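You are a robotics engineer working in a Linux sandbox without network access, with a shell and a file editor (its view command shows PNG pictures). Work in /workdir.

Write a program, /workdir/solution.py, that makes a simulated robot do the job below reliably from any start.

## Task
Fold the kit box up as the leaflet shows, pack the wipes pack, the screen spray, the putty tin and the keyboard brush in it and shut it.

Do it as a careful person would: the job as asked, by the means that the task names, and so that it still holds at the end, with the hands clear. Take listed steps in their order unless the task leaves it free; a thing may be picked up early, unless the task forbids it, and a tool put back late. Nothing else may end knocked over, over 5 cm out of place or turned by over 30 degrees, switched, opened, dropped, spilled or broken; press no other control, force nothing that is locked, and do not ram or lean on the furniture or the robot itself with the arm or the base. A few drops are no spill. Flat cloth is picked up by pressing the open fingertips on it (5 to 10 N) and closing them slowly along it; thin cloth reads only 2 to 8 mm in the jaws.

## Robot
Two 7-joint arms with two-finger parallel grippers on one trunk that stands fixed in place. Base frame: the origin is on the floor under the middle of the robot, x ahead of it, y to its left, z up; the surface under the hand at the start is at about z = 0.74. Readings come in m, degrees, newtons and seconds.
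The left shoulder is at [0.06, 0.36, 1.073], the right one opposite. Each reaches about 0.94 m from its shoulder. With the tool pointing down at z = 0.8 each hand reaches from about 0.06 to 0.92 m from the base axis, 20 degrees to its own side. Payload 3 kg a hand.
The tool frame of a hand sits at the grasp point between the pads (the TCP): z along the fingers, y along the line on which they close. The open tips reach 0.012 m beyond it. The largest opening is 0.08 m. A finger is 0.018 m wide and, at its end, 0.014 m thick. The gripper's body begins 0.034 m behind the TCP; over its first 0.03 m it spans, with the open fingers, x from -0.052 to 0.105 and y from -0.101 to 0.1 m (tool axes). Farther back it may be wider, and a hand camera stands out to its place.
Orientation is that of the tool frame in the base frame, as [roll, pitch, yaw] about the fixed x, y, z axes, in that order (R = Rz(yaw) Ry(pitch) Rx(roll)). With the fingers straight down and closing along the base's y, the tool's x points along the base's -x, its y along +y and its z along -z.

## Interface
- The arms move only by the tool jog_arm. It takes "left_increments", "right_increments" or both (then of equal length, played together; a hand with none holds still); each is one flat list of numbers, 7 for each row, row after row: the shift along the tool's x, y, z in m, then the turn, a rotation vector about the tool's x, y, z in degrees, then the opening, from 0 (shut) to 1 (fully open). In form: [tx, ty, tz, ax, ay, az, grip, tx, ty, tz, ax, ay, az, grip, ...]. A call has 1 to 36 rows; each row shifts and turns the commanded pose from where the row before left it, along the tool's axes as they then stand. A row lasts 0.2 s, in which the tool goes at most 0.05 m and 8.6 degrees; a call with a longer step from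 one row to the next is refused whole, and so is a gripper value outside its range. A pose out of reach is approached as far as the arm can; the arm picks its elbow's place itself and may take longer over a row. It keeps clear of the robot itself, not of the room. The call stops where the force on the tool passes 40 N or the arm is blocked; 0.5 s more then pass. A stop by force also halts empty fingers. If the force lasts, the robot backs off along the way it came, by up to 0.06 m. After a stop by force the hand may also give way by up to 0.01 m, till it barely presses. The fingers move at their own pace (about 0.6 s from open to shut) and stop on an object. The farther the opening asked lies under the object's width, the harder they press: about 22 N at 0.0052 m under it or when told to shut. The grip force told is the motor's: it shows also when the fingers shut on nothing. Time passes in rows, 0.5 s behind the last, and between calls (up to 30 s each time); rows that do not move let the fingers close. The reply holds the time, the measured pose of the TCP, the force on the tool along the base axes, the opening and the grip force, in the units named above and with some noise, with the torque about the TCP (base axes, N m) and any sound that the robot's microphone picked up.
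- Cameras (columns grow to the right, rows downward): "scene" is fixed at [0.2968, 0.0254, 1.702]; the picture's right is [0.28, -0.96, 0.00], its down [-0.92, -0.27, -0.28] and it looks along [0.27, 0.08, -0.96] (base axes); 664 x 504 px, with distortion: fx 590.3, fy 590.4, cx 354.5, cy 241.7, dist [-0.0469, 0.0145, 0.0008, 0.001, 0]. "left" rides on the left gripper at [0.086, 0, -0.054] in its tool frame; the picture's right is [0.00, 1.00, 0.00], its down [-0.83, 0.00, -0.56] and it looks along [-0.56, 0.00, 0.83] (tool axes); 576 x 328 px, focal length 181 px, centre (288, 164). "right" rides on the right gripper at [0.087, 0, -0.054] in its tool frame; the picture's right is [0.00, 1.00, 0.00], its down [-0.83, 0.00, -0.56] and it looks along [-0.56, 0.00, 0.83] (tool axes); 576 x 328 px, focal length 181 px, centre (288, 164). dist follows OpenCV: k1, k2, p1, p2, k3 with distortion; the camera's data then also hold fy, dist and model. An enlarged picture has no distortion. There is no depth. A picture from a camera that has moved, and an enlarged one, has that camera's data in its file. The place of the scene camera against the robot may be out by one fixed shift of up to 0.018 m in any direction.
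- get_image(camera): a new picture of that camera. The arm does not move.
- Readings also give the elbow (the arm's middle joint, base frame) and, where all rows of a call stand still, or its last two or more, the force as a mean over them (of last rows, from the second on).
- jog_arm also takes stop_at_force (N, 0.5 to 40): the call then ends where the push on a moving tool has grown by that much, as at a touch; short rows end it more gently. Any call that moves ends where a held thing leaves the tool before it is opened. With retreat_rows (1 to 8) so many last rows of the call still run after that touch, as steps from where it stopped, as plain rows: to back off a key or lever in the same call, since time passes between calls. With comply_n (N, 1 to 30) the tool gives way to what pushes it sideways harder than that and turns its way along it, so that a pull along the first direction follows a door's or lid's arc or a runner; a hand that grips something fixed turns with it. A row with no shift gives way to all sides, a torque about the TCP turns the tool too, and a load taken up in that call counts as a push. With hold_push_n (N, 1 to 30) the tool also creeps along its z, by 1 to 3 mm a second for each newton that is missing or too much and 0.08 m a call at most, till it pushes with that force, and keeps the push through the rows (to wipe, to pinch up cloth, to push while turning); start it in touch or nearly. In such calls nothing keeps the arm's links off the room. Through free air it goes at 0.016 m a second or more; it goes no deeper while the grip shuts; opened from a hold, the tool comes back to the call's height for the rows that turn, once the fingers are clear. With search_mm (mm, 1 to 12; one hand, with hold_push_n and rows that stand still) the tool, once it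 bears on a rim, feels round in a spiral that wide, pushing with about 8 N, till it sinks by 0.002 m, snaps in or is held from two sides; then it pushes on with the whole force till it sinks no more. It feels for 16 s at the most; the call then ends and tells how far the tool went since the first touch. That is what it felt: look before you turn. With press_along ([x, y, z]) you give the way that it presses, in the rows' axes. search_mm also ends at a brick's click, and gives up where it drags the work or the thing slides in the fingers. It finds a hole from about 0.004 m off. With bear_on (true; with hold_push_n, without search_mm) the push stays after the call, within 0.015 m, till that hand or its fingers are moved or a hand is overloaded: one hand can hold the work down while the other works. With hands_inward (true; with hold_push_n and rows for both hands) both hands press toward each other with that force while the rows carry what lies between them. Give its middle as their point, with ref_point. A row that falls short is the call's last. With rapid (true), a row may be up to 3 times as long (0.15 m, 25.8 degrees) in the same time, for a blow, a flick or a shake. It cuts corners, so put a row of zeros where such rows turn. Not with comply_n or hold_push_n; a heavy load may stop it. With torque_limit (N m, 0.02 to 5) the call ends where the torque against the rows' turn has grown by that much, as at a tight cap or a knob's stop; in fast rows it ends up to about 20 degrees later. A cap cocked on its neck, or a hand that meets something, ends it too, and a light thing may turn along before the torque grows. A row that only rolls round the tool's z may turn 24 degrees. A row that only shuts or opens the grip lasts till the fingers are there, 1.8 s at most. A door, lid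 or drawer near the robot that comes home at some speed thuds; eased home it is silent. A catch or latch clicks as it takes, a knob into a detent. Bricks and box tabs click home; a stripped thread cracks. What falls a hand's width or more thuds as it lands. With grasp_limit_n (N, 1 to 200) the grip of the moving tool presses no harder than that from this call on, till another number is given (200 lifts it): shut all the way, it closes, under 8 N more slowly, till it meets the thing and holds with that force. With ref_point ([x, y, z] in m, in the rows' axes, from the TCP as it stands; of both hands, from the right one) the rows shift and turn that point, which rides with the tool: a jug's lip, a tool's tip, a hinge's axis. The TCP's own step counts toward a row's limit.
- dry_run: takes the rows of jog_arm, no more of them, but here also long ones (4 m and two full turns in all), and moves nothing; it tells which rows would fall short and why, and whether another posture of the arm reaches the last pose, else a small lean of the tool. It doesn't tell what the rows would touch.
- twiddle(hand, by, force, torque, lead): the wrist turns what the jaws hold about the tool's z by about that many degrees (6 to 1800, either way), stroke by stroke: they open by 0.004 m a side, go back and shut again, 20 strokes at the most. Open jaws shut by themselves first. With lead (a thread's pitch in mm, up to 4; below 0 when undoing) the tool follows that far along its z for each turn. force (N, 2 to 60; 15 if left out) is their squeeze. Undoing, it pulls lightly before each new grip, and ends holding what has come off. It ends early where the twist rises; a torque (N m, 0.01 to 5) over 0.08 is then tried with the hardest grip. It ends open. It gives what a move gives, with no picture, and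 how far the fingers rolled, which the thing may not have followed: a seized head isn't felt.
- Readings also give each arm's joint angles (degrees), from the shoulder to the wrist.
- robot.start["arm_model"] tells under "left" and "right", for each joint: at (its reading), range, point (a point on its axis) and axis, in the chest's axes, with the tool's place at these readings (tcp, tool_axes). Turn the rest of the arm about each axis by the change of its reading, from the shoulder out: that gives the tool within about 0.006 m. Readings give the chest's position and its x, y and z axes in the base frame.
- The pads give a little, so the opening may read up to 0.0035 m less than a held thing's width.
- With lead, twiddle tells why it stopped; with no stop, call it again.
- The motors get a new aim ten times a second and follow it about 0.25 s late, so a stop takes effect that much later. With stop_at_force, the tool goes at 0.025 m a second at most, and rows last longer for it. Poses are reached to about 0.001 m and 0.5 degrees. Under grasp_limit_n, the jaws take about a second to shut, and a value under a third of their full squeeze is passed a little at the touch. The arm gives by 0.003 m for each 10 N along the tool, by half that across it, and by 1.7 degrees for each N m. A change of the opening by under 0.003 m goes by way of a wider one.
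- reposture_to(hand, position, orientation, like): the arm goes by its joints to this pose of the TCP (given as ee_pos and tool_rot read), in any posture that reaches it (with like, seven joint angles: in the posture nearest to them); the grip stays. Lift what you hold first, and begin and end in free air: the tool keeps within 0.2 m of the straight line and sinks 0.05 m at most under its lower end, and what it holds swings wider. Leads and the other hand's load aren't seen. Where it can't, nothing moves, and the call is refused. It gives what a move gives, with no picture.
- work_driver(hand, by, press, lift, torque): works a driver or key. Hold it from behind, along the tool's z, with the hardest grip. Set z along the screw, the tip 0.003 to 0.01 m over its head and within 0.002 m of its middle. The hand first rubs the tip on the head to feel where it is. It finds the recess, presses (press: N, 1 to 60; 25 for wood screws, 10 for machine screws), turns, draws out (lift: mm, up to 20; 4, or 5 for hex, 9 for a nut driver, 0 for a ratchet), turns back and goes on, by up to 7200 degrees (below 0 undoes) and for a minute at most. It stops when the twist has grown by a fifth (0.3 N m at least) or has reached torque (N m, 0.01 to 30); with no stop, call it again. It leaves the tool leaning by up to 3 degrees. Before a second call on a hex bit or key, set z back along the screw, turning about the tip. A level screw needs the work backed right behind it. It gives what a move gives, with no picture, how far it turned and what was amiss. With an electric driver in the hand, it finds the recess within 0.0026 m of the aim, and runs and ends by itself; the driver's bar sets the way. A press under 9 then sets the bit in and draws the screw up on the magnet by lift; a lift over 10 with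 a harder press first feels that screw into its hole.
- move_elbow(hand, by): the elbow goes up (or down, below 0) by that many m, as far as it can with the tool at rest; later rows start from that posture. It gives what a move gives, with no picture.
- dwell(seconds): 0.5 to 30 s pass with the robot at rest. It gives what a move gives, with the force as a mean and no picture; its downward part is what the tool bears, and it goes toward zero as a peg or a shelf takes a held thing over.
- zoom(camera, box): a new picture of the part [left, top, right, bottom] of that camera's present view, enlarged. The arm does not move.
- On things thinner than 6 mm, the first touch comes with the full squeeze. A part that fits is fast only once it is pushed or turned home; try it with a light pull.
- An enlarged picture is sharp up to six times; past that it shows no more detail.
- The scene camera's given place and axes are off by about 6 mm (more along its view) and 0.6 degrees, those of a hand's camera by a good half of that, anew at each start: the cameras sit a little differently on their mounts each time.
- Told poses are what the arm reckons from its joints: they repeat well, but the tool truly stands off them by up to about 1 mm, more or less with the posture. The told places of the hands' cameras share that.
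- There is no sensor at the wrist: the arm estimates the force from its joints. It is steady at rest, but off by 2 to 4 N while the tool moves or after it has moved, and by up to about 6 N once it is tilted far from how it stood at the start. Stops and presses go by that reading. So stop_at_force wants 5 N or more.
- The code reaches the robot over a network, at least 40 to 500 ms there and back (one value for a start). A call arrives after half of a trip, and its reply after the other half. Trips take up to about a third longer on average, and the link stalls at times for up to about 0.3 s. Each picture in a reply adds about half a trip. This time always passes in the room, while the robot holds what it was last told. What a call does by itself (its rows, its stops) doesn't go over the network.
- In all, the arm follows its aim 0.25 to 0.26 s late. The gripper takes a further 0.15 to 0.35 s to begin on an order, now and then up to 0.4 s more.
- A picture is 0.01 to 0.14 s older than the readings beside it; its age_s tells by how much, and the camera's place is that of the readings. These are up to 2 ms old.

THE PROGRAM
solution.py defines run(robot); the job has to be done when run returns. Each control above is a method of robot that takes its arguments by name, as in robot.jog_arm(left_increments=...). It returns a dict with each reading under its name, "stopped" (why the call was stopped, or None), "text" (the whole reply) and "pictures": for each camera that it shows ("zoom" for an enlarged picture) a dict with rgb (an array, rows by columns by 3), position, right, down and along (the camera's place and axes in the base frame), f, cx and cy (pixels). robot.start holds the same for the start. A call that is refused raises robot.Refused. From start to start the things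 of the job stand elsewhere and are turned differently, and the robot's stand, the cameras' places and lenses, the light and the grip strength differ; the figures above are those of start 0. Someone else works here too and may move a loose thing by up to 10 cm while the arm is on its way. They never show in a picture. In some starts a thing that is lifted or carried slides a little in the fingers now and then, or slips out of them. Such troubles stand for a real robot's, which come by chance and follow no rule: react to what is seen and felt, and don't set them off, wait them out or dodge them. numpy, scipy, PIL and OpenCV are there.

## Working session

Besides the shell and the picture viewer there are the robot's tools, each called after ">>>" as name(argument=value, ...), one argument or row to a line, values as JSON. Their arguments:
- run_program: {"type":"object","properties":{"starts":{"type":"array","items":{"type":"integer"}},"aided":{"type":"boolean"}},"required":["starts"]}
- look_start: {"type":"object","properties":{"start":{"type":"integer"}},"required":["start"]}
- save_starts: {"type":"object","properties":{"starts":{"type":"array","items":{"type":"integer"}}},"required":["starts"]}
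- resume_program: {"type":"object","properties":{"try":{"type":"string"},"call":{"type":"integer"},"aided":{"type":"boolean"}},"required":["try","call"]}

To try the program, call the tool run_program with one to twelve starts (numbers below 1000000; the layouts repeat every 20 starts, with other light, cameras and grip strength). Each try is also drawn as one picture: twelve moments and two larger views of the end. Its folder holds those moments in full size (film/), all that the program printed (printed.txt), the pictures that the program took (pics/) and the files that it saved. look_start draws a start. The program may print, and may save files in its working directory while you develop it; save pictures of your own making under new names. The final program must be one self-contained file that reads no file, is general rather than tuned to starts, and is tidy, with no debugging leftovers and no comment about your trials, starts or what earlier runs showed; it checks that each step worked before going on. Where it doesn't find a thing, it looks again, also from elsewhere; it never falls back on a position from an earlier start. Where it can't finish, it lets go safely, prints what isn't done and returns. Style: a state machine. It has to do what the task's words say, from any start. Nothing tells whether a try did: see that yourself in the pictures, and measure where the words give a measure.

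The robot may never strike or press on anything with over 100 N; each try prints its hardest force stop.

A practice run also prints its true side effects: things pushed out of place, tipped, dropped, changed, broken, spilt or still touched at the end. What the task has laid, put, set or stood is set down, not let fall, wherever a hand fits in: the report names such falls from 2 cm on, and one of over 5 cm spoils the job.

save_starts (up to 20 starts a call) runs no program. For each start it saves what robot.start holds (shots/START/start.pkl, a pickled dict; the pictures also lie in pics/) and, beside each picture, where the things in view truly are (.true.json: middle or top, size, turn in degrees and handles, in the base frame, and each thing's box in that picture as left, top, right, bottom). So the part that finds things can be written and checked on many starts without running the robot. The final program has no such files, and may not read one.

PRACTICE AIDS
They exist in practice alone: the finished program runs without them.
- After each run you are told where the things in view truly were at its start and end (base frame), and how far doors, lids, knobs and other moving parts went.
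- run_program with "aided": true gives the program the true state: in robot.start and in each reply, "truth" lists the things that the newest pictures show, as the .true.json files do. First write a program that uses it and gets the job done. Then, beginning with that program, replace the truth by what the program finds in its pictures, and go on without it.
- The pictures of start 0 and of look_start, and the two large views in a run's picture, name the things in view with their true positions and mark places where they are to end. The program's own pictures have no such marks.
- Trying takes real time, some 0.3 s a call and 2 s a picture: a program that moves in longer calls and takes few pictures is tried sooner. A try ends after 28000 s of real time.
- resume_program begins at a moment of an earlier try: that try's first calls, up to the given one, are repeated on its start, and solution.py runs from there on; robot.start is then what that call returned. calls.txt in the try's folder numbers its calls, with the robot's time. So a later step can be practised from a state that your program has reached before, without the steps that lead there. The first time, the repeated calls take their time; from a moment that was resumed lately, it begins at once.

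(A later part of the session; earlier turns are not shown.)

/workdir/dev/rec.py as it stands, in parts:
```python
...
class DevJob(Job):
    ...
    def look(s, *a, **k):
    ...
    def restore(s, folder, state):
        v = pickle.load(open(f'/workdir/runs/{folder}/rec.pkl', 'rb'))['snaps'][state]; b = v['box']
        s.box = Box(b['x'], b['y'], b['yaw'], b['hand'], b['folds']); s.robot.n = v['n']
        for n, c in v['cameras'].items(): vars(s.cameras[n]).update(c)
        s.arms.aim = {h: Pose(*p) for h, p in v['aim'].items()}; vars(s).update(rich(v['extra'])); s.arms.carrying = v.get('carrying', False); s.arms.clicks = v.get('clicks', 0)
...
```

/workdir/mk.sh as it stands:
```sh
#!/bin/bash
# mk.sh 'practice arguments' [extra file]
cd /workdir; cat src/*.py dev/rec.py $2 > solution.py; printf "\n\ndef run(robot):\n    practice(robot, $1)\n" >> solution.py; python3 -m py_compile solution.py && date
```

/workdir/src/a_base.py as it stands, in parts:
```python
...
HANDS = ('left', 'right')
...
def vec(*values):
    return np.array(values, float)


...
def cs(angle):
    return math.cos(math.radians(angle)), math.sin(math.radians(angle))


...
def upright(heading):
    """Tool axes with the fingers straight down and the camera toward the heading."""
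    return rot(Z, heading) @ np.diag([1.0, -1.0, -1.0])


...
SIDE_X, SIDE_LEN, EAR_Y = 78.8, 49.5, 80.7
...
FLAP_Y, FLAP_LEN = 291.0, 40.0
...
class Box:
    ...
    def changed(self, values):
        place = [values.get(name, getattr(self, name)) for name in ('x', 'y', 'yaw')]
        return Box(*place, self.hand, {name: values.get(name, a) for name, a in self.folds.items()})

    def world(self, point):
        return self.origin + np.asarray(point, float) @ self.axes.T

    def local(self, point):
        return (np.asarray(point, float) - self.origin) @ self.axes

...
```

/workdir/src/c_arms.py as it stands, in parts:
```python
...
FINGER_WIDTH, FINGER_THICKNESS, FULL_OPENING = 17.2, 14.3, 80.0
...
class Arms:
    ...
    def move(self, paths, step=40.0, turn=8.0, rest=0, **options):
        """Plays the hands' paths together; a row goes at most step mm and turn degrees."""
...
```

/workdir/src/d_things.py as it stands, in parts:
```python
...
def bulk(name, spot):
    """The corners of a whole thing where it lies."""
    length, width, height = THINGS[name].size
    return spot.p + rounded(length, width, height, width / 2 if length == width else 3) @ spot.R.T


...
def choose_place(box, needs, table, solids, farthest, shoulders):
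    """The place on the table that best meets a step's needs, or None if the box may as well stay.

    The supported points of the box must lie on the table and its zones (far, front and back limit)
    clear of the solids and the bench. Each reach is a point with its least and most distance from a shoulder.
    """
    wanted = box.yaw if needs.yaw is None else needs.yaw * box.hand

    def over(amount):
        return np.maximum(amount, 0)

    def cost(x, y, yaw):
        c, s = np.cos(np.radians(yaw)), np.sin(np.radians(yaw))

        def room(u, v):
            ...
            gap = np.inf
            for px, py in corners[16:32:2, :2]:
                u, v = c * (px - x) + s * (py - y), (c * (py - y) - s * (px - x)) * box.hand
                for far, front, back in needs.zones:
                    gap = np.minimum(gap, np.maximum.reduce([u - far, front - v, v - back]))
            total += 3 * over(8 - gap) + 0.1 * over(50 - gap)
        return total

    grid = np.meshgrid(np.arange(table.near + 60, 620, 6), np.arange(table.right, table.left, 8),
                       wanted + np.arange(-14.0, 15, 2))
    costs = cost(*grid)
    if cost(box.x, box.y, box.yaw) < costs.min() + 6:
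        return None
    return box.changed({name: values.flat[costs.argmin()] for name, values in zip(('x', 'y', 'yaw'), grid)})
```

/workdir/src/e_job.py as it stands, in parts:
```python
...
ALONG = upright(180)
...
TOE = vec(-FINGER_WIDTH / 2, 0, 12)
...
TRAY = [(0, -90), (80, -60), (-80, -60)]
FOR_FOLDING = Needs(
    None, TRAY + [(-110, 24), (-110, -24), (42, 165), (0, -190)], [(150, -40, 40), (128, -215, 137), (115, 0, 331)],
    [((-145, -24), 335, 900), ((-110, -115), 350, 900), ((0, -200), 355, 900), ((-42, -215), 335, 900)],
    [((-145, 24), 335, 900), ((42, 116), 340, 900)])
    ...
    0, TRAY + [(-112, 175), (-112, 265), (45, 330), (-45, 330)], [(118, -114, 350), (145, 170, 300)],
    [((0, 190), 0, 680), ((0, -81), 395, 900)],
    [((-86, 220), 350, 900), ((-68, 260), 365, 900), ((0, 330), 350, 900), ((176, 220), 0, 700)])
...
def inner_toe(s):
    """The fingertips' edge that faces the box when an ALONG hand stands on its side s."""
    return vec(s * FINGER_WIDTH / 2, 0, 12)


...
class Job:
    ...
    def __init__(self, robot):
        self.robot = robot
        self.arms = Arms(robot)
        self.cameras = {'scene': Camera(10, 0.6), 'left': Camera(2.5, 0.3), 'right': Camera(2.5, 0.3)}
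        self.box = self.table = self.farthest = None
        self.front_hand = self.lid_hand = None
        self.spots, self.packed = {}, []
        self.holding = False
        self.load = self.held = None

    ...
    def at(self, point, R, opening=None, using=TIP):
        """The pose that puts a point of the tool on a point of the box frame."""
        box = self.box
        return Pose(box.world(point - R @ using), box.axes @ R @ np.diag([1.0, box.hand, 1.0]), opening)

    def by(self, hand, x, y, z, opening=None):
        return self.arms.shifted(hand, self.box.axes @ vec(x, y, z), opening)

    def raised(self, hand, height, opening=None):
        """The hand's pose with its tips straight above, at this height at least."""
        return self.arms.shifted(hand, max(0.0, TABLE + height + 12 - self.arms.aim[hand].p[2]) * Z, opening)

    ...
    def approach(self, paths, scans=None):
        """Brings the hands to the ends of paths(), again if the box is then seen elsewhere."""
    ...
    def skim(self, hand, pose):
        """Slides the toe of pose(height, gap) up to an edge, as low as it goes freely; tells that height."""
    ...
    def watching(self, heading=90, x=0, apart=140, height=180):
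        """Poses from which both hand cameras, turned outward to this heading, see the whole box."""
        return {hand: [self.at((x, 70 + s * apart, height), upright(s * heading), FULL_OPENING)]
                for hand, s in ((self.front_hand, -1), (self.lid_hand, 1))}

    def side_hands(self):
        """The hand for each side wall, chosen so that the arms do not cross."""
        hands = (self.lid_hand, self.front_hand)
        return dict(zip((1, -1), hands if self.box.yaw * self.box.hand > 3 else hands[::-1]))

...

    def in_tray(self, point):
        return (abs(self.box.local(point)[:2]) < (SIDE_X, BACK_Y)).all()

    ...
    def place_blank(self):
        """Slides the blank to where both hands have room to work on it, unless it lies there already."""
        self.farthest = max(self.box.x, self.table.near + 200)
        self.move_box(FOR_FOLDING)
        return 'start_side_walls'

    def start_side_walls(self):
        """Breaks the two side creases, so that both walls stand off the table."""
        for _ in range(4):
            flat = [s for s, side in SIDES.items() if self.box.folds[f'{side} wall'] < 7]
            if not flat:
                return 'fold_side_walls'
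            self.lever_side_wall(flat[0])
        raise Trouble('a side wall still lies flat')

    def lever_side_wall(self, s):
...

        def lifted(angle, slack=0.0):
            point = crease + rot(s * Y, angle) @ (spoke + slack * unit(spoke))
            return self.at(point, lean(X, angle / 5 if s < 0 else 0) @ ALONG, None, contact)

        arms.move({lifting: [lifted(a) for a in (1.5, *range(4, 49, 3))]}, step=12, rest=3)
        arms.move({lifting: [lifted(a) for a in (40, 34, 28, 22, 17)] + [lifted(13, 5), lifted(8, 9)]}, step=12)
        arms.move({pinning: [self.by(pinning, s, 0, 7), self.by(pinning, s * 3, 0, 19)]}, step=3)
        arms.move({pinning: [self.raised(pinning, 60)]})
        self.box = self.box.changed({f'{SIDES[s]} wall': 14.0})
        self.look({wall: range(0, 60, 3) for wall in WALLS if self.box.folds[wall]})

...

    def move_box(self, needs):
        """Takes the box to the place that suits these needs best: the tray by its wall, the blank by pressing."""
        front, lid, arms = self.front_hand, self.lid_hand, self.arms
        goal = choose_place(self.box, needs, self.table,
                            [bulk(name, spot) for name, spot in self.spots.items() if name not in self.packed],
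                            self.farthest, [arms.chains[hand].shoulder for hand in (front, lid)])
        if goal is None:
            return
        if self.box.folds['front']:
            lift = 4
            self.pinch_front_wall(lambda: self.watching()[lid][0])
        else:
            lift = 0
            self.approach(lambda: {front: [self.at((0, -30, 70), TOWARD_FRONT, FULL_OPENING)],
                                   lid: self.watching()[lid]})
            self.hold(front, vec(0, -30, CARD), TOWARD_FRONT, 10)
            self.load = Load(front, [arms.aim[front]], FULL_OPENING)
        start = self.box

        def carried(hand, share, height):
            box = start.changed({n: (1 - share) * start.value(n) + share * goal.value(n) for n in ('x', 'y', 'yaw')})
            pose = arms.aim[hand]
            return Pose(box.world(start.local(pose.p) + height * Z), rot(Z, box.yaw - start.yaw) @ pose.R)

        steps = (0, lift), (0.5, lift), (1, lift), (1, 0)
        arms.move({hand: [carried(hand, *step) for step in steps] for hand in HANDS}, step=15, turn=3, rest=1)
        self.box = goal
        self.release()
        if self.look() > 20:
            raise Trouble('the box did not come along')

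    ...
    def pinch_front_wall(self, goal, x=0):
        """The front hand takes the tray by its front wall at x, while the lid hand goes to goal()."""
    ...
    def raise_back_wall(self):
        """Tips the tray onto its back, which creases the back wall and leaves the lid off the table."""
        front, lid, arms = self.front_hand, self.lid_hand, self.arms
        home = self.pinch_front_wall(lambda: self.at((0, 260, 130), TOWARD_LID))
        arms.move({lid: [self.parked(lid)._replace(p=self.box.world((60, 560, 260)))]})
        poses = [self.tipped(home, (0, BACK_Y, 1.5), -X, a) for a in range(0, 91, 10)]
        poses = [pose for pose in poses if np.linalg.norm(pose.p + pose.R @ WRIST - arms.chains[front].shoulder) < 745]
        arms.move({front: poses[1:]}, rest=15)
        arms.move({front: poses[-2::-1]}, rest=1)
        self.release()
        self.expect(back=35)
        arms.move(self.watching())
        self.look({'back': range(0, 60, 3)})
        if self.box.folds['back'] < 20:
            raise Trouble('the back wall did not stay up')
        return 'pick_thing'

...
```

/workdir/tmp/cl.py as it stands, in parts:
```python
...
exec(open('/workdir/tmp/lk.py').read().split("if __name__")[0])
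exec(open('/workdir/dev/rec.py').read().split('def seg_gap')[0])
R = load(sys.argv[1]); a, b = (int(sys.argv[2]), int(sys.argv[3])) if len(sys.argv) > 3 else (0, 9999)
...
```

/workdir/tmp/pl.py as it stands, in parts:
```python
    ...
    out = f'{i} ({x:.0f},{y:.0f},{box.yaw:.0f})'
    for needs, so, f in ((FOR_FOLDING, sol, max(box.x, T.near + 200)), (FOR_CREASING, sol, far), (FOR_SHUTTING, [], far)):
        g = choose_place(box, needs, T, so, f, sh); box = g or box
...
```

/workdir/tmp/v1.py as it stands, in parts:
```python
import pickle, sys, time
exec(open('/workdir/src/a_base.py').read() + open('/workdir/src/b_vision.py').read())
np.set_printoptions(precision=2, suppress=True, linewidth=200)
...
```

```bash
cd /workdir && cat > tmp/ed.py <<'EOF'
def sub(path, old, new, count=1):
    s = open(path).read()
    assert s.count(old) >= 1, (path, old[:60])
    if count == 1: assert s.count(old) == 1, ('many', old[:60])
    open(path, 'w').write(s.replace(old, new))
def cut(path, a, b, new=''):
    s = open(path).read(); i = s.index(a); j = s.index(b, i) if b else len(s)
    open(path, 'w').write(s[:i] + new + s[j:])
B, V, A, D, E, R = ['/workdir/' + p for p in ('src/a_base.py', 'src/b_vision.py', 'src/c_arms.py', 'src/d_things.py', 'src/e_job.py', 'dev/rec.py')]
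EOF
python3 - <<'EOF'
exec(open('/workdir/tmp/ed.py').read())
sub(D, '''    clear of the solids and the bench. Each reach is a point with its least and most distance from a shoulder.
''', '''    clear of the solids and the bench. Each reach is a point with its least and most distance from a
    shoulder. Without a wanted yaw, the box only goes along its own length.
''')
sub(D, '''    grid = np.meshgrid(np.arange(table.near + 60, 620, 6), np.arange(table.right, table.left, 8),
                       wanted + np.arange(-14.0, 15, 2))
''', '''    if needs.yaw is None:
        x, y, _ = box.world(np.outer(np.arange(-200, 201, 5), Y)).T
        grid = x, y, np.full(len(x), wanted)
    else:
        grid = np.meshgrid(np.arange(table.near + 60, 620, 6), np.arange(table.right, table.left, 8),
                           wanted + np.arange(-14.0, 15, 2))
''')
sub(E, "None, TRAY + [(-110, 24), (-110, -24), (42, 165), (0, -190)],", "None, [(-95, 0), (42, 165), (0, -170)],")
cut(E, '''        """Slides the blank to where both hands''', "    def start_side_walls(self):", '''        """Pushes the blank along by one end, until both hands have room to work on it."""
        for _ in range(3):
            goal = self.best_place(FOR_FOLDING)
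            if goal is None:
                break
            self.push_blank(self.box.local(goal.origin)[1])
        return 'start_side_walls'

    def push_blank(self, distance):
        arms = self.arms
        hand, end, edge = (self.front_hand, -1, 190) if distance > 0 else (self.lid_hand, 1, FLAP_Y + FLAP_LEN)

        def toes(z, gap):
            return self.at((0, end * (edge + gap), z), upright(90 * end), FULL_OPENING, TOE)

        self.approach(lambda: {**self.watching(), hand: [toes(50, 7)]})
        other = {name: path for name, path in self.watching().items() if name != hand}
        floor = self.skim(hand, toes)
        arms.move({hand: [toes(floor, -abs(distance))],
                   **{name: [self.by(name, 0, distance, 0)] for name in other}}, step=6, rest=1)
        arms.move({hand: [toes(floor + 3, 6 - abs(distance)), toes(70, 6 - abs(distance))]}, step=15)
        self.box = self.box.changed(dict(zip('xy', self.box.world(distance * Y))))
        arms.move(self.watching())
        self.look()

''')
sub(E, '''        other = {name: path for name, path in self.watching().items() if name != hand}
''', '')
sub(E, '''        arms.move({hand: [toes(floor, -abs(distance))],
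                   **{name: [self.by(name, 0, distance, 0)] for name in other}}, step=6, rest=1)
''', '''        arms.move({name: [self.by(name, 0, distance + 3 * end, 0)] for name in HANDS}, step=6, rest=1)
''')
cut(E, "    def move_box(self, needs):", "        start = self.box\n\n        def carried", '''    def move_box(self, needs):
        """Draws the box by its front wall to the place that suits these needs best."""
        arms, goal = self.arms, self.best_place(needs)
        if goal is None:
            return
        self.pinch_front_wall(lambda: self.watching()[self.lid_hand][0])
''')
sub(E, "        steps = (0, lift), (0.5, lift), (1, lift), (1, 0)\n", "        steps = (0, 4), (0.5, 4), (1, 4), (1, 0)\n")
sub(E, "    def in_tray(self, point):", '''    def best_place(self, needs):
        return choose_place(self.box, needs, self.table,
                            [bulk(name, spot) for name, spot in self.spots.items() if name not in self.packed],
                            self.farthest, [self.arms.chains[h].shoulder for h in (self.front_hand, self.lid_hand)])

    def in_tray(self, point):''')
sub(E, "        self.box = self.table = self.farthest = None\n", "        self.box = self.table = None\n        self.farthest = math.inf\n")
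EOF
sed -i 's/(FOR_FOLDING, sol, max(box.x, T.near + 200))/(FOR_FOLDING, sol, 9999)/' tmp/pl.py; python3 tmp/pl.py; grep -n "raise_back\|TROUBLE" -B4 runs/083_start1/log.txt | sed -n 1,14p | cut -c1-220
```

```text
0 (513,23,28) stay short-111#0 gap12 -> (472,-23,0) short-1#3 gap52 -> (538,-23,-7) short-1#1 gap99
1 (564,41,-6) stay short-122#4 gap43 -> (514,-45,0) short-1#0 gap89 -> (532,-53,-7) short1#1 gap99
2 (528,45,30) -> (465,152,30) short-39#4 gap51 -> (478,-13,0) short0#0 gap73 -> (538,-13,-7) short-1#1 gap99
3 (422,-13,18) stay short-7#1 gap19 -> (428,-115,4) short7#3 gap9 -> (500,-155,-7) short0#1 gap99
4 (556,-32,25) stay short-113#0 gap22 -> (514,-130,0) short-14#5 gap20 -> (514,-130,-7) short-3#1 gap99
5 (416,-25,-17) -> (435,32,-17) short-1#3 gap24 -> (420,-115,0) short2#3 gap43 -> (504,-147,-7) short0#1 gap99
6 (437,152,-19) -> (404,57,-19) short18#4 gap2 -> (426,-98,0) short7#3 gap11 -> (510,-130,-7) short1#1 gap99
7 (517,-40,22) -> (466,86,22) short-69#4 gap30 -> (466,-74,0) short-15#3 gap93 -> (526,-82,-7) short1#1 gap99
8 (433,-17,15) stay short-10#1 gap35 -> (426,-135,0) short2#1 gap39 -> (510,-135,-7) short-1#1 gap99
9 (545,-61,32) -> (498,16,32) short-95#0 gap41 -> (532,-143,4) short-12#5 gap11 -> (532,-143,-7) short-24#1 gap99
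10 (390,-70,12) -> (365,43,12) short3#1 gap20 -> (426,-164,6) short3#1 gap9 -> (486,-188,-7) short-2#1 gap99
11 (533,-30,18) stay short-94#1 gap24 -> (492,-32,0) short-6#0 gap51 -> (534,-40,-7) short1#1 gap99
12 (458,203,-19) -> (403,48,-19) short26#1 gap51 -> (420,121,0) short2#1 gap41 -> (498,161,7) short-0#1 gap99
13 (544,-60,17) -> (517,31,17) short-108#1 gap36 -> (496,-118,0) short-36#5 gap50 -> (514,-126,-7) short-1#1 gap99
14 (475,51,24) stay short-96#1 gap29 -> (477,-136,0) short-46#1 gap56 -> (507,-144,-7) short-1#1 gap99
15 (556,-95,22) -> (511,16,22) short-104#1 gap18 -> (514,-169,0) short2#5 gap12 -> (514,-169,-7) short-18#1 gap99
16 (498,20,6) stay short-74#1 gap17 -> (466,-38,0) short-0#3 gap16 -> (532,-54,-7) short0#1 gap99
17 (512,-153,10) stay short-15#0 gap24 -> (490,-155,0) short-26#5 gap53 -> (496,-163,-7) short1#1 gap99
18 (449,-73,22) stay short-2#0 gap19 -> (450,-75,0) short-2#3 gap48 -> (522,-99,-7) short-1#1 gap99
19 (475,-47,25) stay short-38#0 gap10 -> (420,-117,0) short1#3 gap53 -> (504,-149,-7) short-1#1 gap99
35-  look #245 sh0.97/191 at 521,-44,-2 err[-2.7  0.1] -0.2 ri=90/86 fl=97/98 fbe=90/91 fw=93/93 nbe=93/90 nw=45/48
36-== crease_lid_flaps #225-245 t=462 gap 17('block', 'block') fmax 31 sw[66, 59]
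37-  look #248 sh0.96/275 at 523,-44,-2 err[-1.2  0.4] 0.1 ri=90/86 in=90/94 fl=98/98 fbe=90 fw=92/93 nbe=93/90 nw=49/48
38-  look #259 sh0.92/448 at 524,-43,-2 err[-1.1  0.1] -0.4 ri=90/85 in=90/94 ba=19/19 fl=97/98 fbe=90 fw=93/93 nbe=92 nw=48/47
39:TROUBLE raise_back_wall the back wall did not stay up
40- at #259 t=493 F[-1 -70 194][-1 0 1]w80 D[-1 210 191][0 -0 2]w80 ba=19 fw=89 fw=93 fl=98 fr=89 in=94 li=-1 nw=89 nw=47 ri=85 box[ 1.1 -0.1  1. ] tilt0
41:== raise_back_wall #245-259 t=493 gap 165('block', 'block') fmax 2 sw[56, 56]
42-  look #264 sh0.94/311 at 524,-43,-2 err[-1.4 -0.2] -0.4 ri=90/85 in=90/94 ba=18 fl=96/98 fbe=89 fw=92/93 nbe=91/90 nw=50/47
43-  look #275 sh0.94/457 at 525,-42,-3 err[-1.1  0.9] 0.1 ri=90/84 in=90/95 ba=21/21 fl=97/98 fbe=89 fw=93/93 nbe=92 nw=49/47
44:== raise_back_wall #261-275 t=528 gap 166('block', 'block') fmax 3 sw[56, 56]
```

```bash
cd /workdir && python3 - <<'EOF'
exec(open('/workdir/tmp/ed.py').read())
sub(D, "Without a wanted yaw, the box only goes along its own length.", "Without a wanted yaw, the box is not turned and not brought nearer.")
sub(D, '''        x, y, _ = box.world(np.outer(np.arange(-200, 201, 5), Y)).T
        grid = x, y, np.full(len(x), wanted)
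''', '''        x, y, _ = box.world([(u, v, 0) for u in (0, 20, 30, 40, 50, 60) for v in range(-200, 201, 5)]).T
        grid = x, y, np.full(len(x), wanted)
''')
cut(E, '''        """Pushes the blank along by one end''', "    def start_side_walls(self):", '''        """Pushes the blank by its edges, until both hands have room to work on it."""
        for _ in range(4):
            goal = self.best_place(FOR_FOLDING)
            if goal is None:
                break
            x, y, _ = self.box.local(goal.origin)
            if y > 15:
                self.push_blank(self.front_hand, vec(0, -190, 0), -90, y)
            elif y < -15:
                self.push_blank(self.lid_hand, vec(0, FLAP_Y + FLAP_LEN, 0), 90, -y)
            else:
                self.push_blank(self.side_hands()[-1], vec(-SIDE_X - SIDE_LEN, 40, 0), 180, x)
        return 'start_side_walls'

    def push_blank(self, hand, edge, heading, distance):
        """Pushes with both fingertips on an edge of the blank that faces this heading."""
        arms, outward = self.arms, vec(*cs(heading), 0)

        def toes(z, gap):
            return self.at(edge + gap * outward + z * Z, upright(heading), FULL_OPENING, TOE)

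        self.approach(lambda: {**self.watching(apart=240), hand: [toes(50, 7)]})
        floor = self.skim(hand, toes)
        arms.move({hand: [toes(floor, -distance)]}, step=6, rest=1)
        arms.move({hand: [toes(floor + 3, 6 - distance), toes(70, 6 - distance)]}, step=15)
        self.box = self.box.changed(dict(zip('xy', self.box.world(-distance * outward))))
        arms.move(self.watching())
        self.look()

''')
sub(E, "[(150, -40, 40), (128, -215, 137), (115, 0, 331)],", "[(146, -68, 68), (126, -140, 137), (80, -215, 331), (112, 160, 280)],")
sub(E, "[((0, 190), 0, 680), ((0, -81), 395, 900)]", "[((0, 270), 0, 730), ((0, -81), 395, 900)]")
sub(E, "if self.box.folds['back'] < 20:", "if self.box.folds['back'] < 17:")
sub(E, '''        arms.move({pinning: [self.raised(pinning, 60)]})
''', '''        arms.move({pinning: [self.raised(pinning, 60)],
                   lifting: [self.raised(lifting, 60), self.at((-s * 98, y, 60), ALONG, None, inner_toe(-s))]})
''')
sub(D, "costs.min() + 6:", "costs.min() + 10:")
EOF
python3 - <<'EOF'
s=open('/workdir/tmp/pl.py').read()
s=s.replace("    for needs, so, f in", "    out += ' g%.0f' % min([min(max(u - fa, fr - v, v - ba) for fa, fr, ba in FOR_FOLDING.zones) for c in sol for u, v, _ in box.local(c)])\n    for needs, so, f in")
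open('/workdir/tmp/pl.py','w').write(s)
EOF
python3 tmp/pl.py; ./mk.sh "tries=2"
```

```text
0 (513,23,28) g17 stay short-111#0 gap17 -> (472,-31,0) short-3#0 gap52 -> (532,-55,-7) short-0#1 gap99
1 (564,41,-6) g40 stay short-122#4 gap40 -> (514,-61,0) short-2#0 gap89 -> (532,-61,-7) short-1#1 gap99
2 (528,45,30) g11 stay short-137#0 gap11 -> (472,-29,0) short-2#0 gap79 -> (532,-53,-7) short0#1 gap99
3 (422,-13,18) g21 stay short-7#1 gap21 -> (428,-115,4) short7#3 gap9 -> (500,-155,-7) short0#1 gap99
4 (556,-32,25) g8 stay short-113#0 gap8 -> (514,-130,0) short-14#5 gap20 -> (514,-130,-7) short-3#1 gap99
5 (416,-25,-17) g35 -> (433,27,-17) short3#3 gap32 -> (420,-115,0) short2#3 gap43 -> (504,-147,-7) short0#1 gap99
6 (437,152,-19) g-3 -> (398,38,-19) short26#3 gap3 -> (426,-98,0) short7#3 gap11 -> (510,-130,-7) short1#1 gap99
7 (517,-40,22) g12 stay short-76#0 gap12 -> (514,-74,0) short-12#0 gap53 -> (526,-82,-7) short1#1 gap99
8 (433,-17,15) g39 stay short-10#1 gap39 -> (426,-135,0) short2#1 gap39 -> (510,-135,-7) short-1#1 gap99
9 (545,-61,32) g28 stay short-91#0 gap28 -> (532,-143,4) short-12#5 gap11 -> (532,-143,-7) short-24#1 gap99
10 (390,-70,12) g24 -> (365,43,12) short3#1 gap20 -> (426,-164,6) short3#1 gap9 -> (486,-188,-7) short-2#1 gap99
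11 (533,-30,18) g24 stay short-94#1 gap24 -> (480,-32,0) short1#0 gap53 -> (534,-40,-7) short1#1 gap99
12 (458,203,-19) g33 -> (436,52,-19) short-1#1 gap23 -> (420,121,0) short2#1 gap41 -> (498,161,7) short-0#1 gap99
13 (544,-60,17) g18 stay short-88#0 gap18 -> (496,-118,0) short-36#5 gap50 -> (514,-126,-7) short-1#1 gap99
14 (475,51,24) g35 stay short-96#1 gap35 -> (477,-136,0) short-46#1 gap56 -> (507,-144,-7) short-1#1 gap99
15 (556,-95,22) g23 stay short-81#0 gap23 -> (514,-169,0) short2#5 gap12 -> (514,-169,-7) short-18#1 gap99
16 (498,20,6) g19 stay short-74#1 gap19 -> (466,-38,0) short-0#3 gap16 -> (532,-54,-7) short0#1 gap99
17 (512,-153,10) g28 stay short-15#0 gap28 -> (490,-155,0) short-26#5 gap53 -> (496,-163,-7) short1#1 gap99
18 (449,-73,22) g21 stay short-2#0 gap21 -> (450,-75,0) short-2#3 gap48 -> (522,-99,-7) short-1#1 gap99
19 (475,-47,25) g12 stay short-38#0 gap12 -> (420,-117,0) short1#3 gap53 -> (504,-149,-7) short-1#1 gap99
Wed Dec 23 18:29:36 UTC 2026
```

>>> run_program(
  starts=[6,12],
  aided=true,
)

```text
start 6: the program ran to its end; ended at 592 s after 376 calls; force stops 0; side effects: none; picture: runs/084_start6/film.png
truly, at the start (base frame, m): kit box middle [0.437, 0.152, 0.741], turned -19.0 degrees; wipes pack middle [0.673, 0.162, 0.75], turned -25.0 degrees; kit box inside top [0.437, 0.153, 0.743], turned -19.0 degrees; screen spray middle [0.684, 0.266, 0.75], turned -118.0 degrees; putty tin middle [0.668, -0.069, 0.75], turned -42.0 degrees; keyboard brush middle [0.586, 0.046, 0.749], turned 2.0 degrees; kit box right front ear middle [0.499, 0.014, 0.741], turned to -0.0 degrees (shut 90.0, open 0.0); kit box inner wall middle [0.383, -0.004, 0.741], turned to -0.0 degrees (shut 90.0, open 0.0);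 kit box wall top middle [0.392, 0.022, 0.741], turned to -0.0 degrees (shut 90.0, open 0.0); kit box left lid wing middle [0.418, 0.386, 0.741], turned to 0.0 degrees (shut 90.0, open 0.0); kit box left back ear middle [0.374, 0.288, 0.741], turned to 0.0 degrees (shut 90.0, open 0.0); kit box front wall middle [0.401, 0.049, 0.741], turned to -0.0 degrees (shut 90.0, open 0.0); kit box lid middle [0.506, 0.352, 0.741], turned to -0.0 degrees (shut 90.0, open 0.0); kit box back wall middle [0.472, 0.255, 0.741], turned to -0.0 degrees (shut 90.0, open 0.0); kit box right side middle [0.535, 0.118, 0.741], turned to -0.0 degrees (shut 90.0, open 0.0); kit box left side middle [0.339, 0.185, 0.741], turned to -0.0 degrees (shut 90.0, open 0.0)
truly, at the end (base frame, m): kit box inside top [0.527, -0.092, 0.743], turned -8.0 degrees; kit box wall top middle [0.515, -0.174, 0.791], turned to 88.3 degrees (shut 90.0, open 0.0); kit box lid middle [0.527, -0.089, 0.787], turned to 91.9 degrees (shut 90.0, open 0.0); kit box inner wall middle [0.516, -0.17, 0.767], turned to 90.9 degrees (shut 90.0, open 0.0); kit box front wall middle [0.515, -0.177, 0.766], turned to 89.4 degrees (shut 90.0, open 0.0); kit box left lid wing middle [0.452, -0.081, 0.768], turned to 87.8 degrees (shut 90.0, open 0.0); kit box left side middle [0.448, -0.083, 0.766], turned to 89.4 degrees (shut 90.0, open 0.0); kit box right side middle [0.605, -0.104, 0.766], turned to 89.4 degrees (shut 90.0, open 0.0); kit box back wall middle [0.538, -0.01, 0.766], turned to 90.3 degrees (shut 90.0, open 0.0); folded teal t-shirt middle [0.514, -0.379, 0.769], turned -89.0 degrees; folded teal t-shirt middle [0.519, -0.373, 0.75], turned -91.0 degrees; box leaflet middle [0.865, 0.107, 0.873], turned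 -95.0 degrees
truly, parts that move: kit box right front ear turns from 90 (shut) to 0 (open) degrees: -0 at the start, -35.3 to 137.3 on the way, 89.6 at the end; kit box inner wall turns from 90 (shut) to 0 (open) degrees: -0 at the start, -0 to 109.9 on the way, 90.9 at the end; kit box wall top turns from 90 (shut) to 0 (open) degrees: -0 at the start, -0 to 97.4 on the way, 88.3 at the end; kit box left lid wing turns from 90 (shut) to 0 (open) degrees: 0 at the start, -0.1 to 92.7 on the way, 87.8 at the end; kit box left back ear turns from 90 (shut) to 0 (open) degrees: 0 at the start, -41.1 to 172 on the way, 90 at the end; kit box front wall turns from 90 (shut) to 0 (open) degrees: -0 at the start, -0 to 90.6 on the way, 89.4 at the end; kit box lid turns from 90 (shut) to 0 (open) degrees: -0 at the start, -2.9 to 91.9 on the way, 91.9 at the end; kit box back wall turns from 90 (shut) to 0 (open) degrees: -0 at the start, -5.8 to 90.5 on the way, 90.3 at the end

su0 pb15 ssw28 fsw64 ffe77 sfw95 rfw114 lfw120 mr134 fbe153 slf172 clf217(gap17) rbw236 pt250 pt263 cp269 pt272 pt284 cp290 pt293 pt305 cp311 pt314 pt326 cp332 tts335 sl348 cl373

start 12: the program ran to its end; ended at 673 s after 403 calls; force stops 0; side effects: none; picture: runs/084_start12/film.png
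truly, at the start (base frame, m): kit box middle [0.458, 0.203, 0.741], turned 161.0 degrees; wipes pack middle [0.649, 0.096, 0.75], turned -141.0 degrees; kit box inside top [0.457, 0.202, 0.743], turned 161.0 degrees; screen spray middle [0.734, 0.301, 0.75], turned -113.0 degrees; putty tin middle [0.682, -0.079, 0.75], turned -61.0 degrees; keyboard brush middle [0.639, -0.175, 0.749], turned 162.0 degrees; kit box left lid wing middle [0.475, -0.031, 0.741], turned to 0.0 degrees (shut 90.0, open 0.0); kit box inner wall middle [0.512, 0.358, 0.741], turned to -0.0 degrees (shut 90.0, open 0.0); kit box wall top middle [0.503, 0.332, 0.741], turned to -0.0 degrees (shut 90.0, open 0.0); kit box lid flap middle [0.355, -0.09, 0.741], turned to 0.0 degrees (shut 90.0, open 0.0); kit box left back ear middle [0.52, 0.067, 0.741], turned to 0.0 degrees (shut 90.0, open 0.0); kit box lid middle [0.388, 0.003, 0.741], turned to 0.0 degrees (shut 90.0, open 0.0); kit box front wall middle [0.494, 0.306, 0.741], turned to -0.0 degrees (shut 90.0, open 0.0); kit box left front ear middle [0.592, 0.273, 0.741], turned to -0.0 degrees (shut 90.0, open 0.0); kit box right front ear middle [0.396, 0.341, 0.741], turned to -0.0 degrees (shut 90.0, open 0.0); kit box back wall middle [0.422, 0.101, 0.741], turned to -0.0 degrees (shut 90.0, open 0.0)
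truly, at the end (base frame, m): kit box middle [0.424, 0.104, 0.741], turned -179.0 degrees; wipes pack middle [0.385, 0.123, 0.753], turned -179.0 degrees; kit box inside top [0.424, 0.102, 0.743], turned -179.0 degrees; screen spray middle [0.396, 0.063, 0.753], turned -89.0 degrees; putty tin middle [0.47, 0.075, 0.753], turned -75.0 degrees; keyboard brush middle [0.459, 0.134, 0.752], turned -179.0 degrees; folded teal t-shirt middle [0.514, -0.431, 0.769], turned -88.0 degrees; folded teal t-shirt middle [0.519, -0.424, 0.75], turned -91.0 degrees; kit box wall top middle [0.423, 0.185, 0.791], turned to 76.8 degrees (shut 90.0, open 0.0); kit box lid flap middle [0.427, -0.145, 0.865], turned to 97.3 degrees (shut 90.0, open 0.0); kit box front wall middle [0.423, 0.188, 0.766], turned to 89.6 degrees (shut 90.0, open 0.0); kit box inner wall middle [0.423, 0.181, 0.768], turned to 102.1 degrees (shut 90.0, open 0.0); kit box lid middle [0.426, -0.089, 0.808], turned to -1.1 degrees (shut 90.0, open 0.0); kit box left lid wing middle [0.5, -0.082, 0.826], turned to 92.4 degrees (shut 90.0, open 0.0); kit box left side middle [0.504, 0.105, 0.766], turned to 88.9 degrees (shut 90.0, open 0.0); kit box right lid wing middle [0.338, -0.086, 0.822], turned to 45.9 degrees (shut 90.0, open 0.0)
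truly, parts that move: kit box left lid wing turns from 90 (shut) to 0 (open) degrees: 0 at the start, 0 to 172 on the way, 92.4 at the end; kit box inner wall turns from 90 (shut) to 0 (open) degrees: -0 at the start, -0.1 to 110.1 on the way, 102.1 at the end; kit box wall top turns from 90 (shut) to 0 (open) degrees: -0 at the start, -0 to 94.5 on the way, 76.8 at the end; kit box lid flap turns from 90 (shut) to 0 (open) degrees: 0 at the start, 0 to 172 on the way, 97.3 at the end; kit box left back ear turns from 90 (shut) to 0 (open) degrees: 0 at the start, -30.2 to 169.1 on the way, 83.4 at the end; kit box lid turns from 90 (shut) to 0 (open) degrees: 0 at the start, -2.7 to 13.9 on the way, -1.1 at the end; kit box front wall turns from 90 (shut) to 0 (open) degrees: -0 at the start, -0 to 90.5 on the way, 89.6 at the end; kit box left front ear turns from 90 (shut) to 0 (open) degrees: -0 at the start, -29.6 to 140.8 on the way, 89.6 at the end
check packing: the wipes pack does not lie in its place
TROUBLE check_packing the wipes pack does not lie in its place
TROUBLE pick_thing the wipes pack does not lie still
su0 pb15 ssw39 fsw76 ffe89 sfw107 rfw124 lfw129 mr142 fbe158 slf176 clf221(gap16) rbw241 pt255 pt268 cp274 pt277 pt289 cp295 pt298 pt310 cp316 pt319 pt331 cp337! cp342 pt345!
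```

```bash
cd /workdir && sed -n '/== lock_front/,$p' runs/084_start12/log.txt | cut -c1-250 | grep -v "^  things #2\|== pack\|== pick"; cat tmp/it.py; python3 tmp/it.py 084_start12 339 340
```

```text
== lock_front_wall #129-142 t=247 gap 32('bar', 'bar') fmax 29 sw[62, 46]
  things #147 kb[270. 142.]e[ 4. -4.] pt[275.  34.]e[2. 0.] ss[ 190. -342.]e[-0.  2.] wp[ 181. -119.]e[-1.  1.]
  look #150 sh0.79/352 at 436,48,-20 err[0.7 1.2] 0.7 ri=90/87 fbe=-14/-14 nbe=-24
  look #158 sh0.69/348 at 420,114,1 err[-0.6 -0.1] 0.7 ri=90/86 in=90/93 fbe=-14/-14 nbe=-24
== make_room #142-158 t=268 gap 42('block', 'bar') fmax 3 sw[45, 63]
  look #162 sh0.86/330 at 419,114,1 err[-1.7  0.4] 0.7 ri=90/86 in=90/93 fbe=-17/-14 nbe=-23/-23
  look #176 sh0.82/237 at 418,112,-0 err[-1.5  0.7] 0.7 ri=90/86 in=90/93 fbe=74/89 nbe=94/91
== fold_back_ears #158-176 t=298 gap 90('block', 'block') fmax 21 sw[68, 62]
  look #179 sh0.64/176 at 418,113,0 err[-2.   0.5] 1.2 ri=90/86 in=90/93 fbe=74 nbe=94
  look #196 sh0.64/221 at 421,111,1 err[0.  0.4] 0.8 ri=90/85 in=90/94 fbe=77 nbe=94 nw=18/10
  look #221 sh0.64/287 at 422,109,1 err[-1.4  0.3] 0.4 ri=90/82 in=90/97 fl=11/20 fbe=87 fw=17/16 nbe=91 nw=18/9
== start_lid_flaps #176-221 t=371 gap 89('bar', 'bar') fmax 31 sw[44, 60]
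  look #224 sh0.86/279 at 421,108,1 err[-1.8  1.3] 0.3 ri=90/82 fl=20/20 fbe=91/88 fw=16/16 nbe=93/90 nw=11/9
  look #241 sh0.90/207 at 422,107,1 err[-1.4  2.1] 0.3 fl=90/98 fbe=95/88 fw=92/92 nbe=99/90 nw=45/46
== crease_lid_flaps #221-241 t=420 gap 16('block', 'block') fmax 33 sw[58, 64]
  look #244 sh0.74/251 at 423,106,1 err[0.4 2.5] 0.1 ri=90/82 in=90/97 fl=75/98 fbe=93 fw=91/92 nbe=100 nw=44/46
  look #255 sh0.75/419 at 423,104,1 err[-0.7  1.2] 0.2 ri=90/77 in=90/102 ba=31/32 fl=72/97 fbe=92 fw=90/92 nbe=98 nw=45/46
== raise_back_wall #241-255 t=454 gap 100('j6', 'bar') fmax 15 sw[58, 53]
   ! 272 ["stopped in row 15 (right hand): the force on the tool changed by as much as was asked; the commanded pose now lies on the row's line, as far along as the tool got"]
  look #277 sh0.79/417 at 423,104,1 err[-0.7  0.5] 0.3 ri=90/77 in=90/102 ba=31/32 fl=70/97 fbe=92 fw=91/92 nbe=98 nw=45/46
== check_packing #274-277 t=490 gap 164('block', 'block') fmax 1 sw[57, 66]
   ! 293 ["stopped in row 15 (right hand): the force on the tool changed by as much as was asked; the commanded pose now lies on the row's line, as far along as the tool got"]
  look #298 sh0.78/415 at 424,103,1 err[-0.3  0.6] 0.1 ri=90/77 in=90/102 ba=31/32 fl=69/97 fbe=92 fw=91/92 nbe=98 nw=45/46
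== check_packing #295-298 t=526 gap 164('block', 'block') fmax 1 sw[56, 69]
  things #301 kb[ 36. -26.]e[ 0. -4.] pt[46. 31.]e[ 0. -2.] ss[ 314. -194.]e[-0.  2.] wp[225.   9.]e[-0.  2.]
  things #305 ss[ 314. -191.]e[ 0. -1.]
  look #319 sh0.80/427 at 424,103,1 err[-0.4  0.9] 0.0 ri=90/77 in=90/102 ba=31/32 fl=68/97 fbe=91 fw=90/92 nbe=97 nw=45/46
  things #319 kb[ 36. -27.]e[ 1. -4.] pt[45. 33.]e[-0. -4.] ss[-28.  41.]e[-0. -3.] wp[225.   9.]e[-0.  2.]
== check_packing #316-319 t=561 gap 165('block', 'block') fmax 2 sw[65, 69]
  things #322 kb[ 36. -27.]e[ 0. -3.] pt[46. 31.]e[ 0. -2.] ss[-27.  40.]e[ 1. -3.] wp[225.   9.]e[-0.  2.]
  things #326 wp[225.  11.]e[0. 1.]
  look #340 sh0.84/441 at 424,103,1 err[-0.4  1. ] 0.0 ri=90/77 in=90/102 ba=31/32 fl=69/97 fbe=91 fw=90/92 nbe=97 nw=46/46
  things #340 kb[ 36. -27.]e[ 0. -4.] pt[45. 33.]e[-0. -4.] ss[-28.  43.]e[-0. -4.] wp[-40. -16.]e[-1. -5.]
TROUBLE check_packing the wipes pack does not lie in its place
 at #340 t=597 F[-3 -68 194][-0 0 0]w80 D[-0 211 190][0 -1 0]w80 ba=32 fw=89 fw=92 fl=97 fr=90 in=102 li=-1 nw=89 nw=46 ri=77 box[ 0.4 -1.   1. ] tilt0
== check_packing #337-340 t=597 gap 166('block', 'block') fmax 1 sw[64, 69]
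  look #345 sh0.88/450 at 424,103,1 err[-0.4  1.1] 0.1 ri=90/77 in=90/102 ba=31/32 fl=69/97 fbe=91 fw=90/92 nbe=97 nw=46/46
  things #345 kb[ 36. -27.]e[ 0. -4.] pt[45. 33.]e[-1. -4.] ss[-28.  43.]e[-0. -4.] wp[-40. -16.]e[-2. -5.]
== check_packing #342-345 t=602 gap 164('block', 'block') fmax 2 sw[64, 69]
  things #348 kb[ 36. -27.]e[ 0. -4.] pt[45. 33.]e[-1. -4.] ss[-27.  42.]e[ 1. -2.] wp[-38. -18.]e[ 0. -3.]
  things #352 kb[ 43. -30.]e[ 7. -0.]
  things #355 kb[ 43. -30.]e[ 7. -0.]
  things #359 kb[ 37. -27.]e[ 1. -4.] pt[47. 31.]e[ 1. -2.] ss[-27.  42.]e[ 1. -2.] wp[-38. -18.]e[ 0. -3.]
  things #363 kb[ 42. -30.]e[ 6. -0.]
  things #366 kb[ 42. -30.]e[ 6. -1.]
  things #370 kb[ 37. -27.]e[ 1. -4.] pt[46. 31.]e[ 0. -2.] ss[-27.  42.]e[ 1. -2.] wp[-38. -18.]e[ 0. -3.]
  things #374 kb[ 43. -30.]e[7. 0.]
  things #377 kb[ 43. -30.]e[ 7. -0.]
  things #381 kb[ 37. -27.]e[ 1. -4.] pt[46. 31.]e[ 0. -2.] ss[-27.  42.]e[ 1. -2.] wp[-38. -18.]e[ 0. -3.]
  things #385 kb[ 42. -30.]e[ 6. -0.]
  things #388 kb[ 43. -30.]e[ 7. -0.]
  things #392 kb[ 37. -27.]e[ 1. -3.] pt[46. 31.]e[ 1. -2.] ss[-27.  42.]e[ 1. -2.] wp[-38. -18.]e[ 0. -3.]
  things #396 kb[ 43. -30.]e[ 7. -0.]
  things #399 kb[ 42. -30.]e[ 6. -0.]
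  things #403 kb[ 37. -27.]e[ 1. -3.] pt[46. 30.]e[ 1. -2.] ss[-27.  42.]e[ 1. -2.] wp[-38. -18.]e[ 0. -3.]
TROUBLE pick_thing the wipes pack does not lie still
 at #403 t=672 F[26 -365 240][1 0 0]w80 D[7 573 238][-1 -1 -1]w80 fw=89 fw=92 fl=97 fr=90 in=102 li=-1 nw=46 ri=77 box[ 0.4 -1.1  1. ] tilt0
"""it.py RUN call : things in a view"""
exec(open('/workdir/tmp/lk.py').read().split("if __name__")[0])
R = load(sys.argv[1]); ims = []
for n in map(int, sys.argv[2:]):
    _, x, truth = [v for v in R['views'] if v[0] == n][0]
    v = views_of(dict(seen=[x], cams=R['snaps']['end']['cameras']))[0]
    j = Job.__new__(Job); j.box = mkbox([s for s in R['snaps'].values() if s['n'] <= n + 1][-1]['box']); j.table = Table(*R['snaps']['end']['extra']['table'][2])
    im = cv2.resize(np.clip(v.rgb[..., ::-1] * 1.4, 0, 255).astype('u1'), None, fx=4, fy=4, interpolation=cv2.INTER_CUBIC); pts = []
    def dr(uv, col): cv2.polylines(im, [cv2.convexHull(np.int32(((uv + .5) * 4 - .5) * 8))], True, col, 1, cv2.LINE_AA, 3); pts.append(uv.mean(0))
    for name, kind in THINGS.items():
        s = j.sight(v, name); t = [t for t in truth if t['name'] == name]
        if not s: continue
        hull, _ = patch(v, kind, 10, lambda p: np.linalg.norm(p - s.spot.p) < 40)
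        if hull is not None: dr(hull, (255, 255, 255))
        dr(v.project(s.spot.p + kind.body @ s.spot.R.T), (255, 255, 0))
        print(n, x[0], name, j.box.local(s.spot.p), round(s.miss, 1), *([s.spot.p[:2] - np.array(t[0]['centre'][:2]) * 1000] if t else []))
    c = np.int32(np.median(pts, 0) * 4) if pts else (1100, 600); x0, y0 = np.clip(c[0] - 300, 0, im.shape[1] - 600), np.clip(c[1] - 325, 0, im.shape[0] - 650)
    ims.append(im[y0:y0 + 650, x0:x0 + 600])
cv2.imwrite('/workdir/tmp/a.png', np.hstack(ims))
339 left keyboard brush [ 36.2 -26.5   3. ] 0.9 [ 0.3 -3.7]
339 left putty tin [45.4 33.   3. ] 1.8 [-0.4 -4.1]
339 left screen spray [-28.4  43.1   3. ] 1.2 [-0.1 -3.6]
339 left wipes pack [-39.6 -15.5   3. ] 1.6 [-1.3 -5.2]
340 right keyboard brush [ 36.8 -32.7   3. ] 1.0 [0.8 2.4]
340 right putty tin [45.1 23.6  3. ] 2.3 [-0.9  5.3]
340 right screen spray [-21.4  23.2   3. ] 9.5 [ 6.6 16.5]
340 right wipes pack [-39.9 -25.6   3. ] 2.4 [-1.8  4.9]
```

```bash
cd /workdir && cat tmp/ih.py tmp/ih2.py; python3 tmp/ih.py 084_start12 326 338 wipes right; python3 tmp/ih2.py 084_start12 "wipes pack" 333
```

```text
exec(open('/workdir/tmp/lk.py').read().split("if __name__")[0])
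R = load(sys.argv[1]); first = min(v['n'] for v in R['snaps'].values())
print({k: v['n'] for k, v in R['snaps'].items()})
print({n: c['mount'] for n, c in R['snaps']['end']['cameras'].items()})
for i, (n, kw, rep) in enumerate(R['calls'], first + 1):
    if int(sys.argv[2]) <= i <= int(sys.argv[3]):
        T = {t['name']: t for t in rep.get('truth') or []}; t = T.get(sys.argv[4]); h = sys.argv[5]
        print(i, n, *((np.array(rep[h + '_ee_pos']) * 1000, rep[h + '_tool_rot'], rep[h + '_width'], rep[h + '_ft_force']) if h + '_ee_pos' in rep else ()), *((np.array(t['centre']) * 1000, t['yaw'], t['tilt']) if t else ()))
exec(open('/workdir/tmp/lk.py').read().split("if __name__")[0])
R = load(sys.argv[1]); first = min(v['n'] for v in R['snaps'].values()); name = sys.argv[2]; ims = []
for n in map(int, sys.argv[3:]):
    _, x, truth = [v for v in R['views'] if v[0] == n][0]
    v = views_of(dict(seen=[x], cams=R['snaps']['end']['cameras']))[0]; h = x[0]; kind = THINGS[name]
    rep = [c[2] for c in R['calls'][:n - first] if h + '_ee_pos' in c[2]][-1]; tp = np.array(rep[h + '_ee_pos']) * 1000
    t = [t for t in truth if t['name'] == name][0]; c = np.array(t['centre']) * 1000
    hull, _ = patch(v, kind, OVER_WALLS, lambda p: np.linalg.norm(p - tp) < 60)
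    im = cv2.resize(np.clip(v.rgb[..., ::-1] * 1.5, 0, 255).astype('u1'), None, fx=4, fy=4, interpolation=cv2.INTER_CUBIC)
    def dr(uv, col): cv2.polylines(im, [cv2.convexHull(np.int32(((uv + .5) * 4 - .5) * 8))], True, col, 1, cv2.LINE_AA, 3)
    best = None
    for flip in ((90, 270) if 'spray' in name else (0, 180)):
        S = Spot(c - kind.size[2] / 2 * Z, rot(Z, (0 if 'tin' in name else t['yaw']) + flip)); f = fit_thing(v, kind, hull, S, vec(6, 0, 2, 0, 0, 0), UP_AND_DOWN)
        if best is None or f.miss < best[1].miss: best = S, f
    S, f = best
    print(n, h, 'tcp', tp, 'true', c, 'fit', bulk(name, f.spot).mean(0), to_rotvec(S.R.T @ f.spot.R), f.miss)
    dr(hull, (255, 255, 255)); dr(v.project(S.p + kind.body @ S.R.T), (0, 255, 0)); dr(v.project(f.spot.p + kind.body @ f.spot.R.T), (255, 255, 0))
    ims.append(im[550:1200, 850:1450])
cv2.imwrite('/workdir/tmp/a.png', np.hstack(ims))
{'survey': 0, 'place_blank': 15, 'start_side_walls': 39, 'fold_side_walls': 76, 'fold_front_ears': 89, 'start_front_wall': 107, 'roll_front_wall': 124, 'lock_front_wall': 129, 'make_room': 142, 'fold_back_ears': 158, 'start_lid_flaps': 176, 'crease_lid_flaps': 221, 'raise_back_wall': 241, 'pick_thing': 255, 'pack_thing': 268, 'check_packing': 274, 'pick_thing@277': 277, 'pack_thing@289': 289, 'check_packing@295': 295, 'pick_thing@298': 298, 'pack_thing@310': 310, 'check_packing@316': 316, 'pick_thing@319': 319, 'pack_thing@331': 331, 'check_packing@337': 337, 'check_packing@342': 342, 'pick_thing@345': 345, 'end': 403}
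{'scene': array([ 6.6,  8.1, 11.2,  0.5, -0.8, -0.6]), 'left': array([ 0.9,  0.8,  2.4,  0.1,  0.2, -0.6]), 'right': array([-1.5,  0.5,  2.8, -0.3,  0.1, -0. ])}
326 get_image
327 jog_arm [ 428.3 -469.5  978.3] [179.8, 0.0, 180.0] 0.0799 [-0.5, 1.4, -0.5]
328 jog_arm [ 428.4 -469.3  978.4] [179.8, 0.0, 180.0] 0.0799 [0.3, 2.1, -1.1]
329 jog_arm [ 428.4 -469.3  978.4] [179.8, 0.0, 180.0] 0.0799 [0.4, 2.0, -1.2]
330 jog_arm [ 428.4 -469.3  978.3] [179.8, 0.0, 180.0] 0.0799 [0.0, 1.9, -1.5]
331 jog_arm [ 428.4 -469.3  978.3] [179.8, 0.0, 180.0] 0.0799 [0.4, 1.6, -1.4]
332 jog_arm [ 428.6 -469.1  978.4] [179.8, 0.0, 180.0] 0.0799 [0.5, 2.2, -0.7]
333 get_image
334 jog_arm [ 428.5 -469.1  978.4] [179.8, 0.0, 180.0] 0.0799 [0.2, 2.7, -0.9]
335 jog_arm [ 428.5 -469.1  978.4] [179.8, 0.0, 180.0] 0.0799 [-1.1, 1.1, -0.2]
336 jog_arm [ 428.5 -469.1  978.4] [179.8, 0.0, 180.0] 0.0799 [-1.3, 1.6, -0.1]
337 jog_arm [ 428.5 -469.1  978.4] [179.8, 0.0, 180.0] 0.0799 [-1.0, 1.1, 0.7]
338 jog_arm [ 426.9 -108.   930.5] [179.8, 0.3, -89.4] 0.0799 [0.1, 1.3, 0.3]
333 left tcp [387.6 123.7 822.8] true [391. 124. 807.] fit [394.  124.1 804.5] [0. 0. 0.] 0.26541266861110324
```

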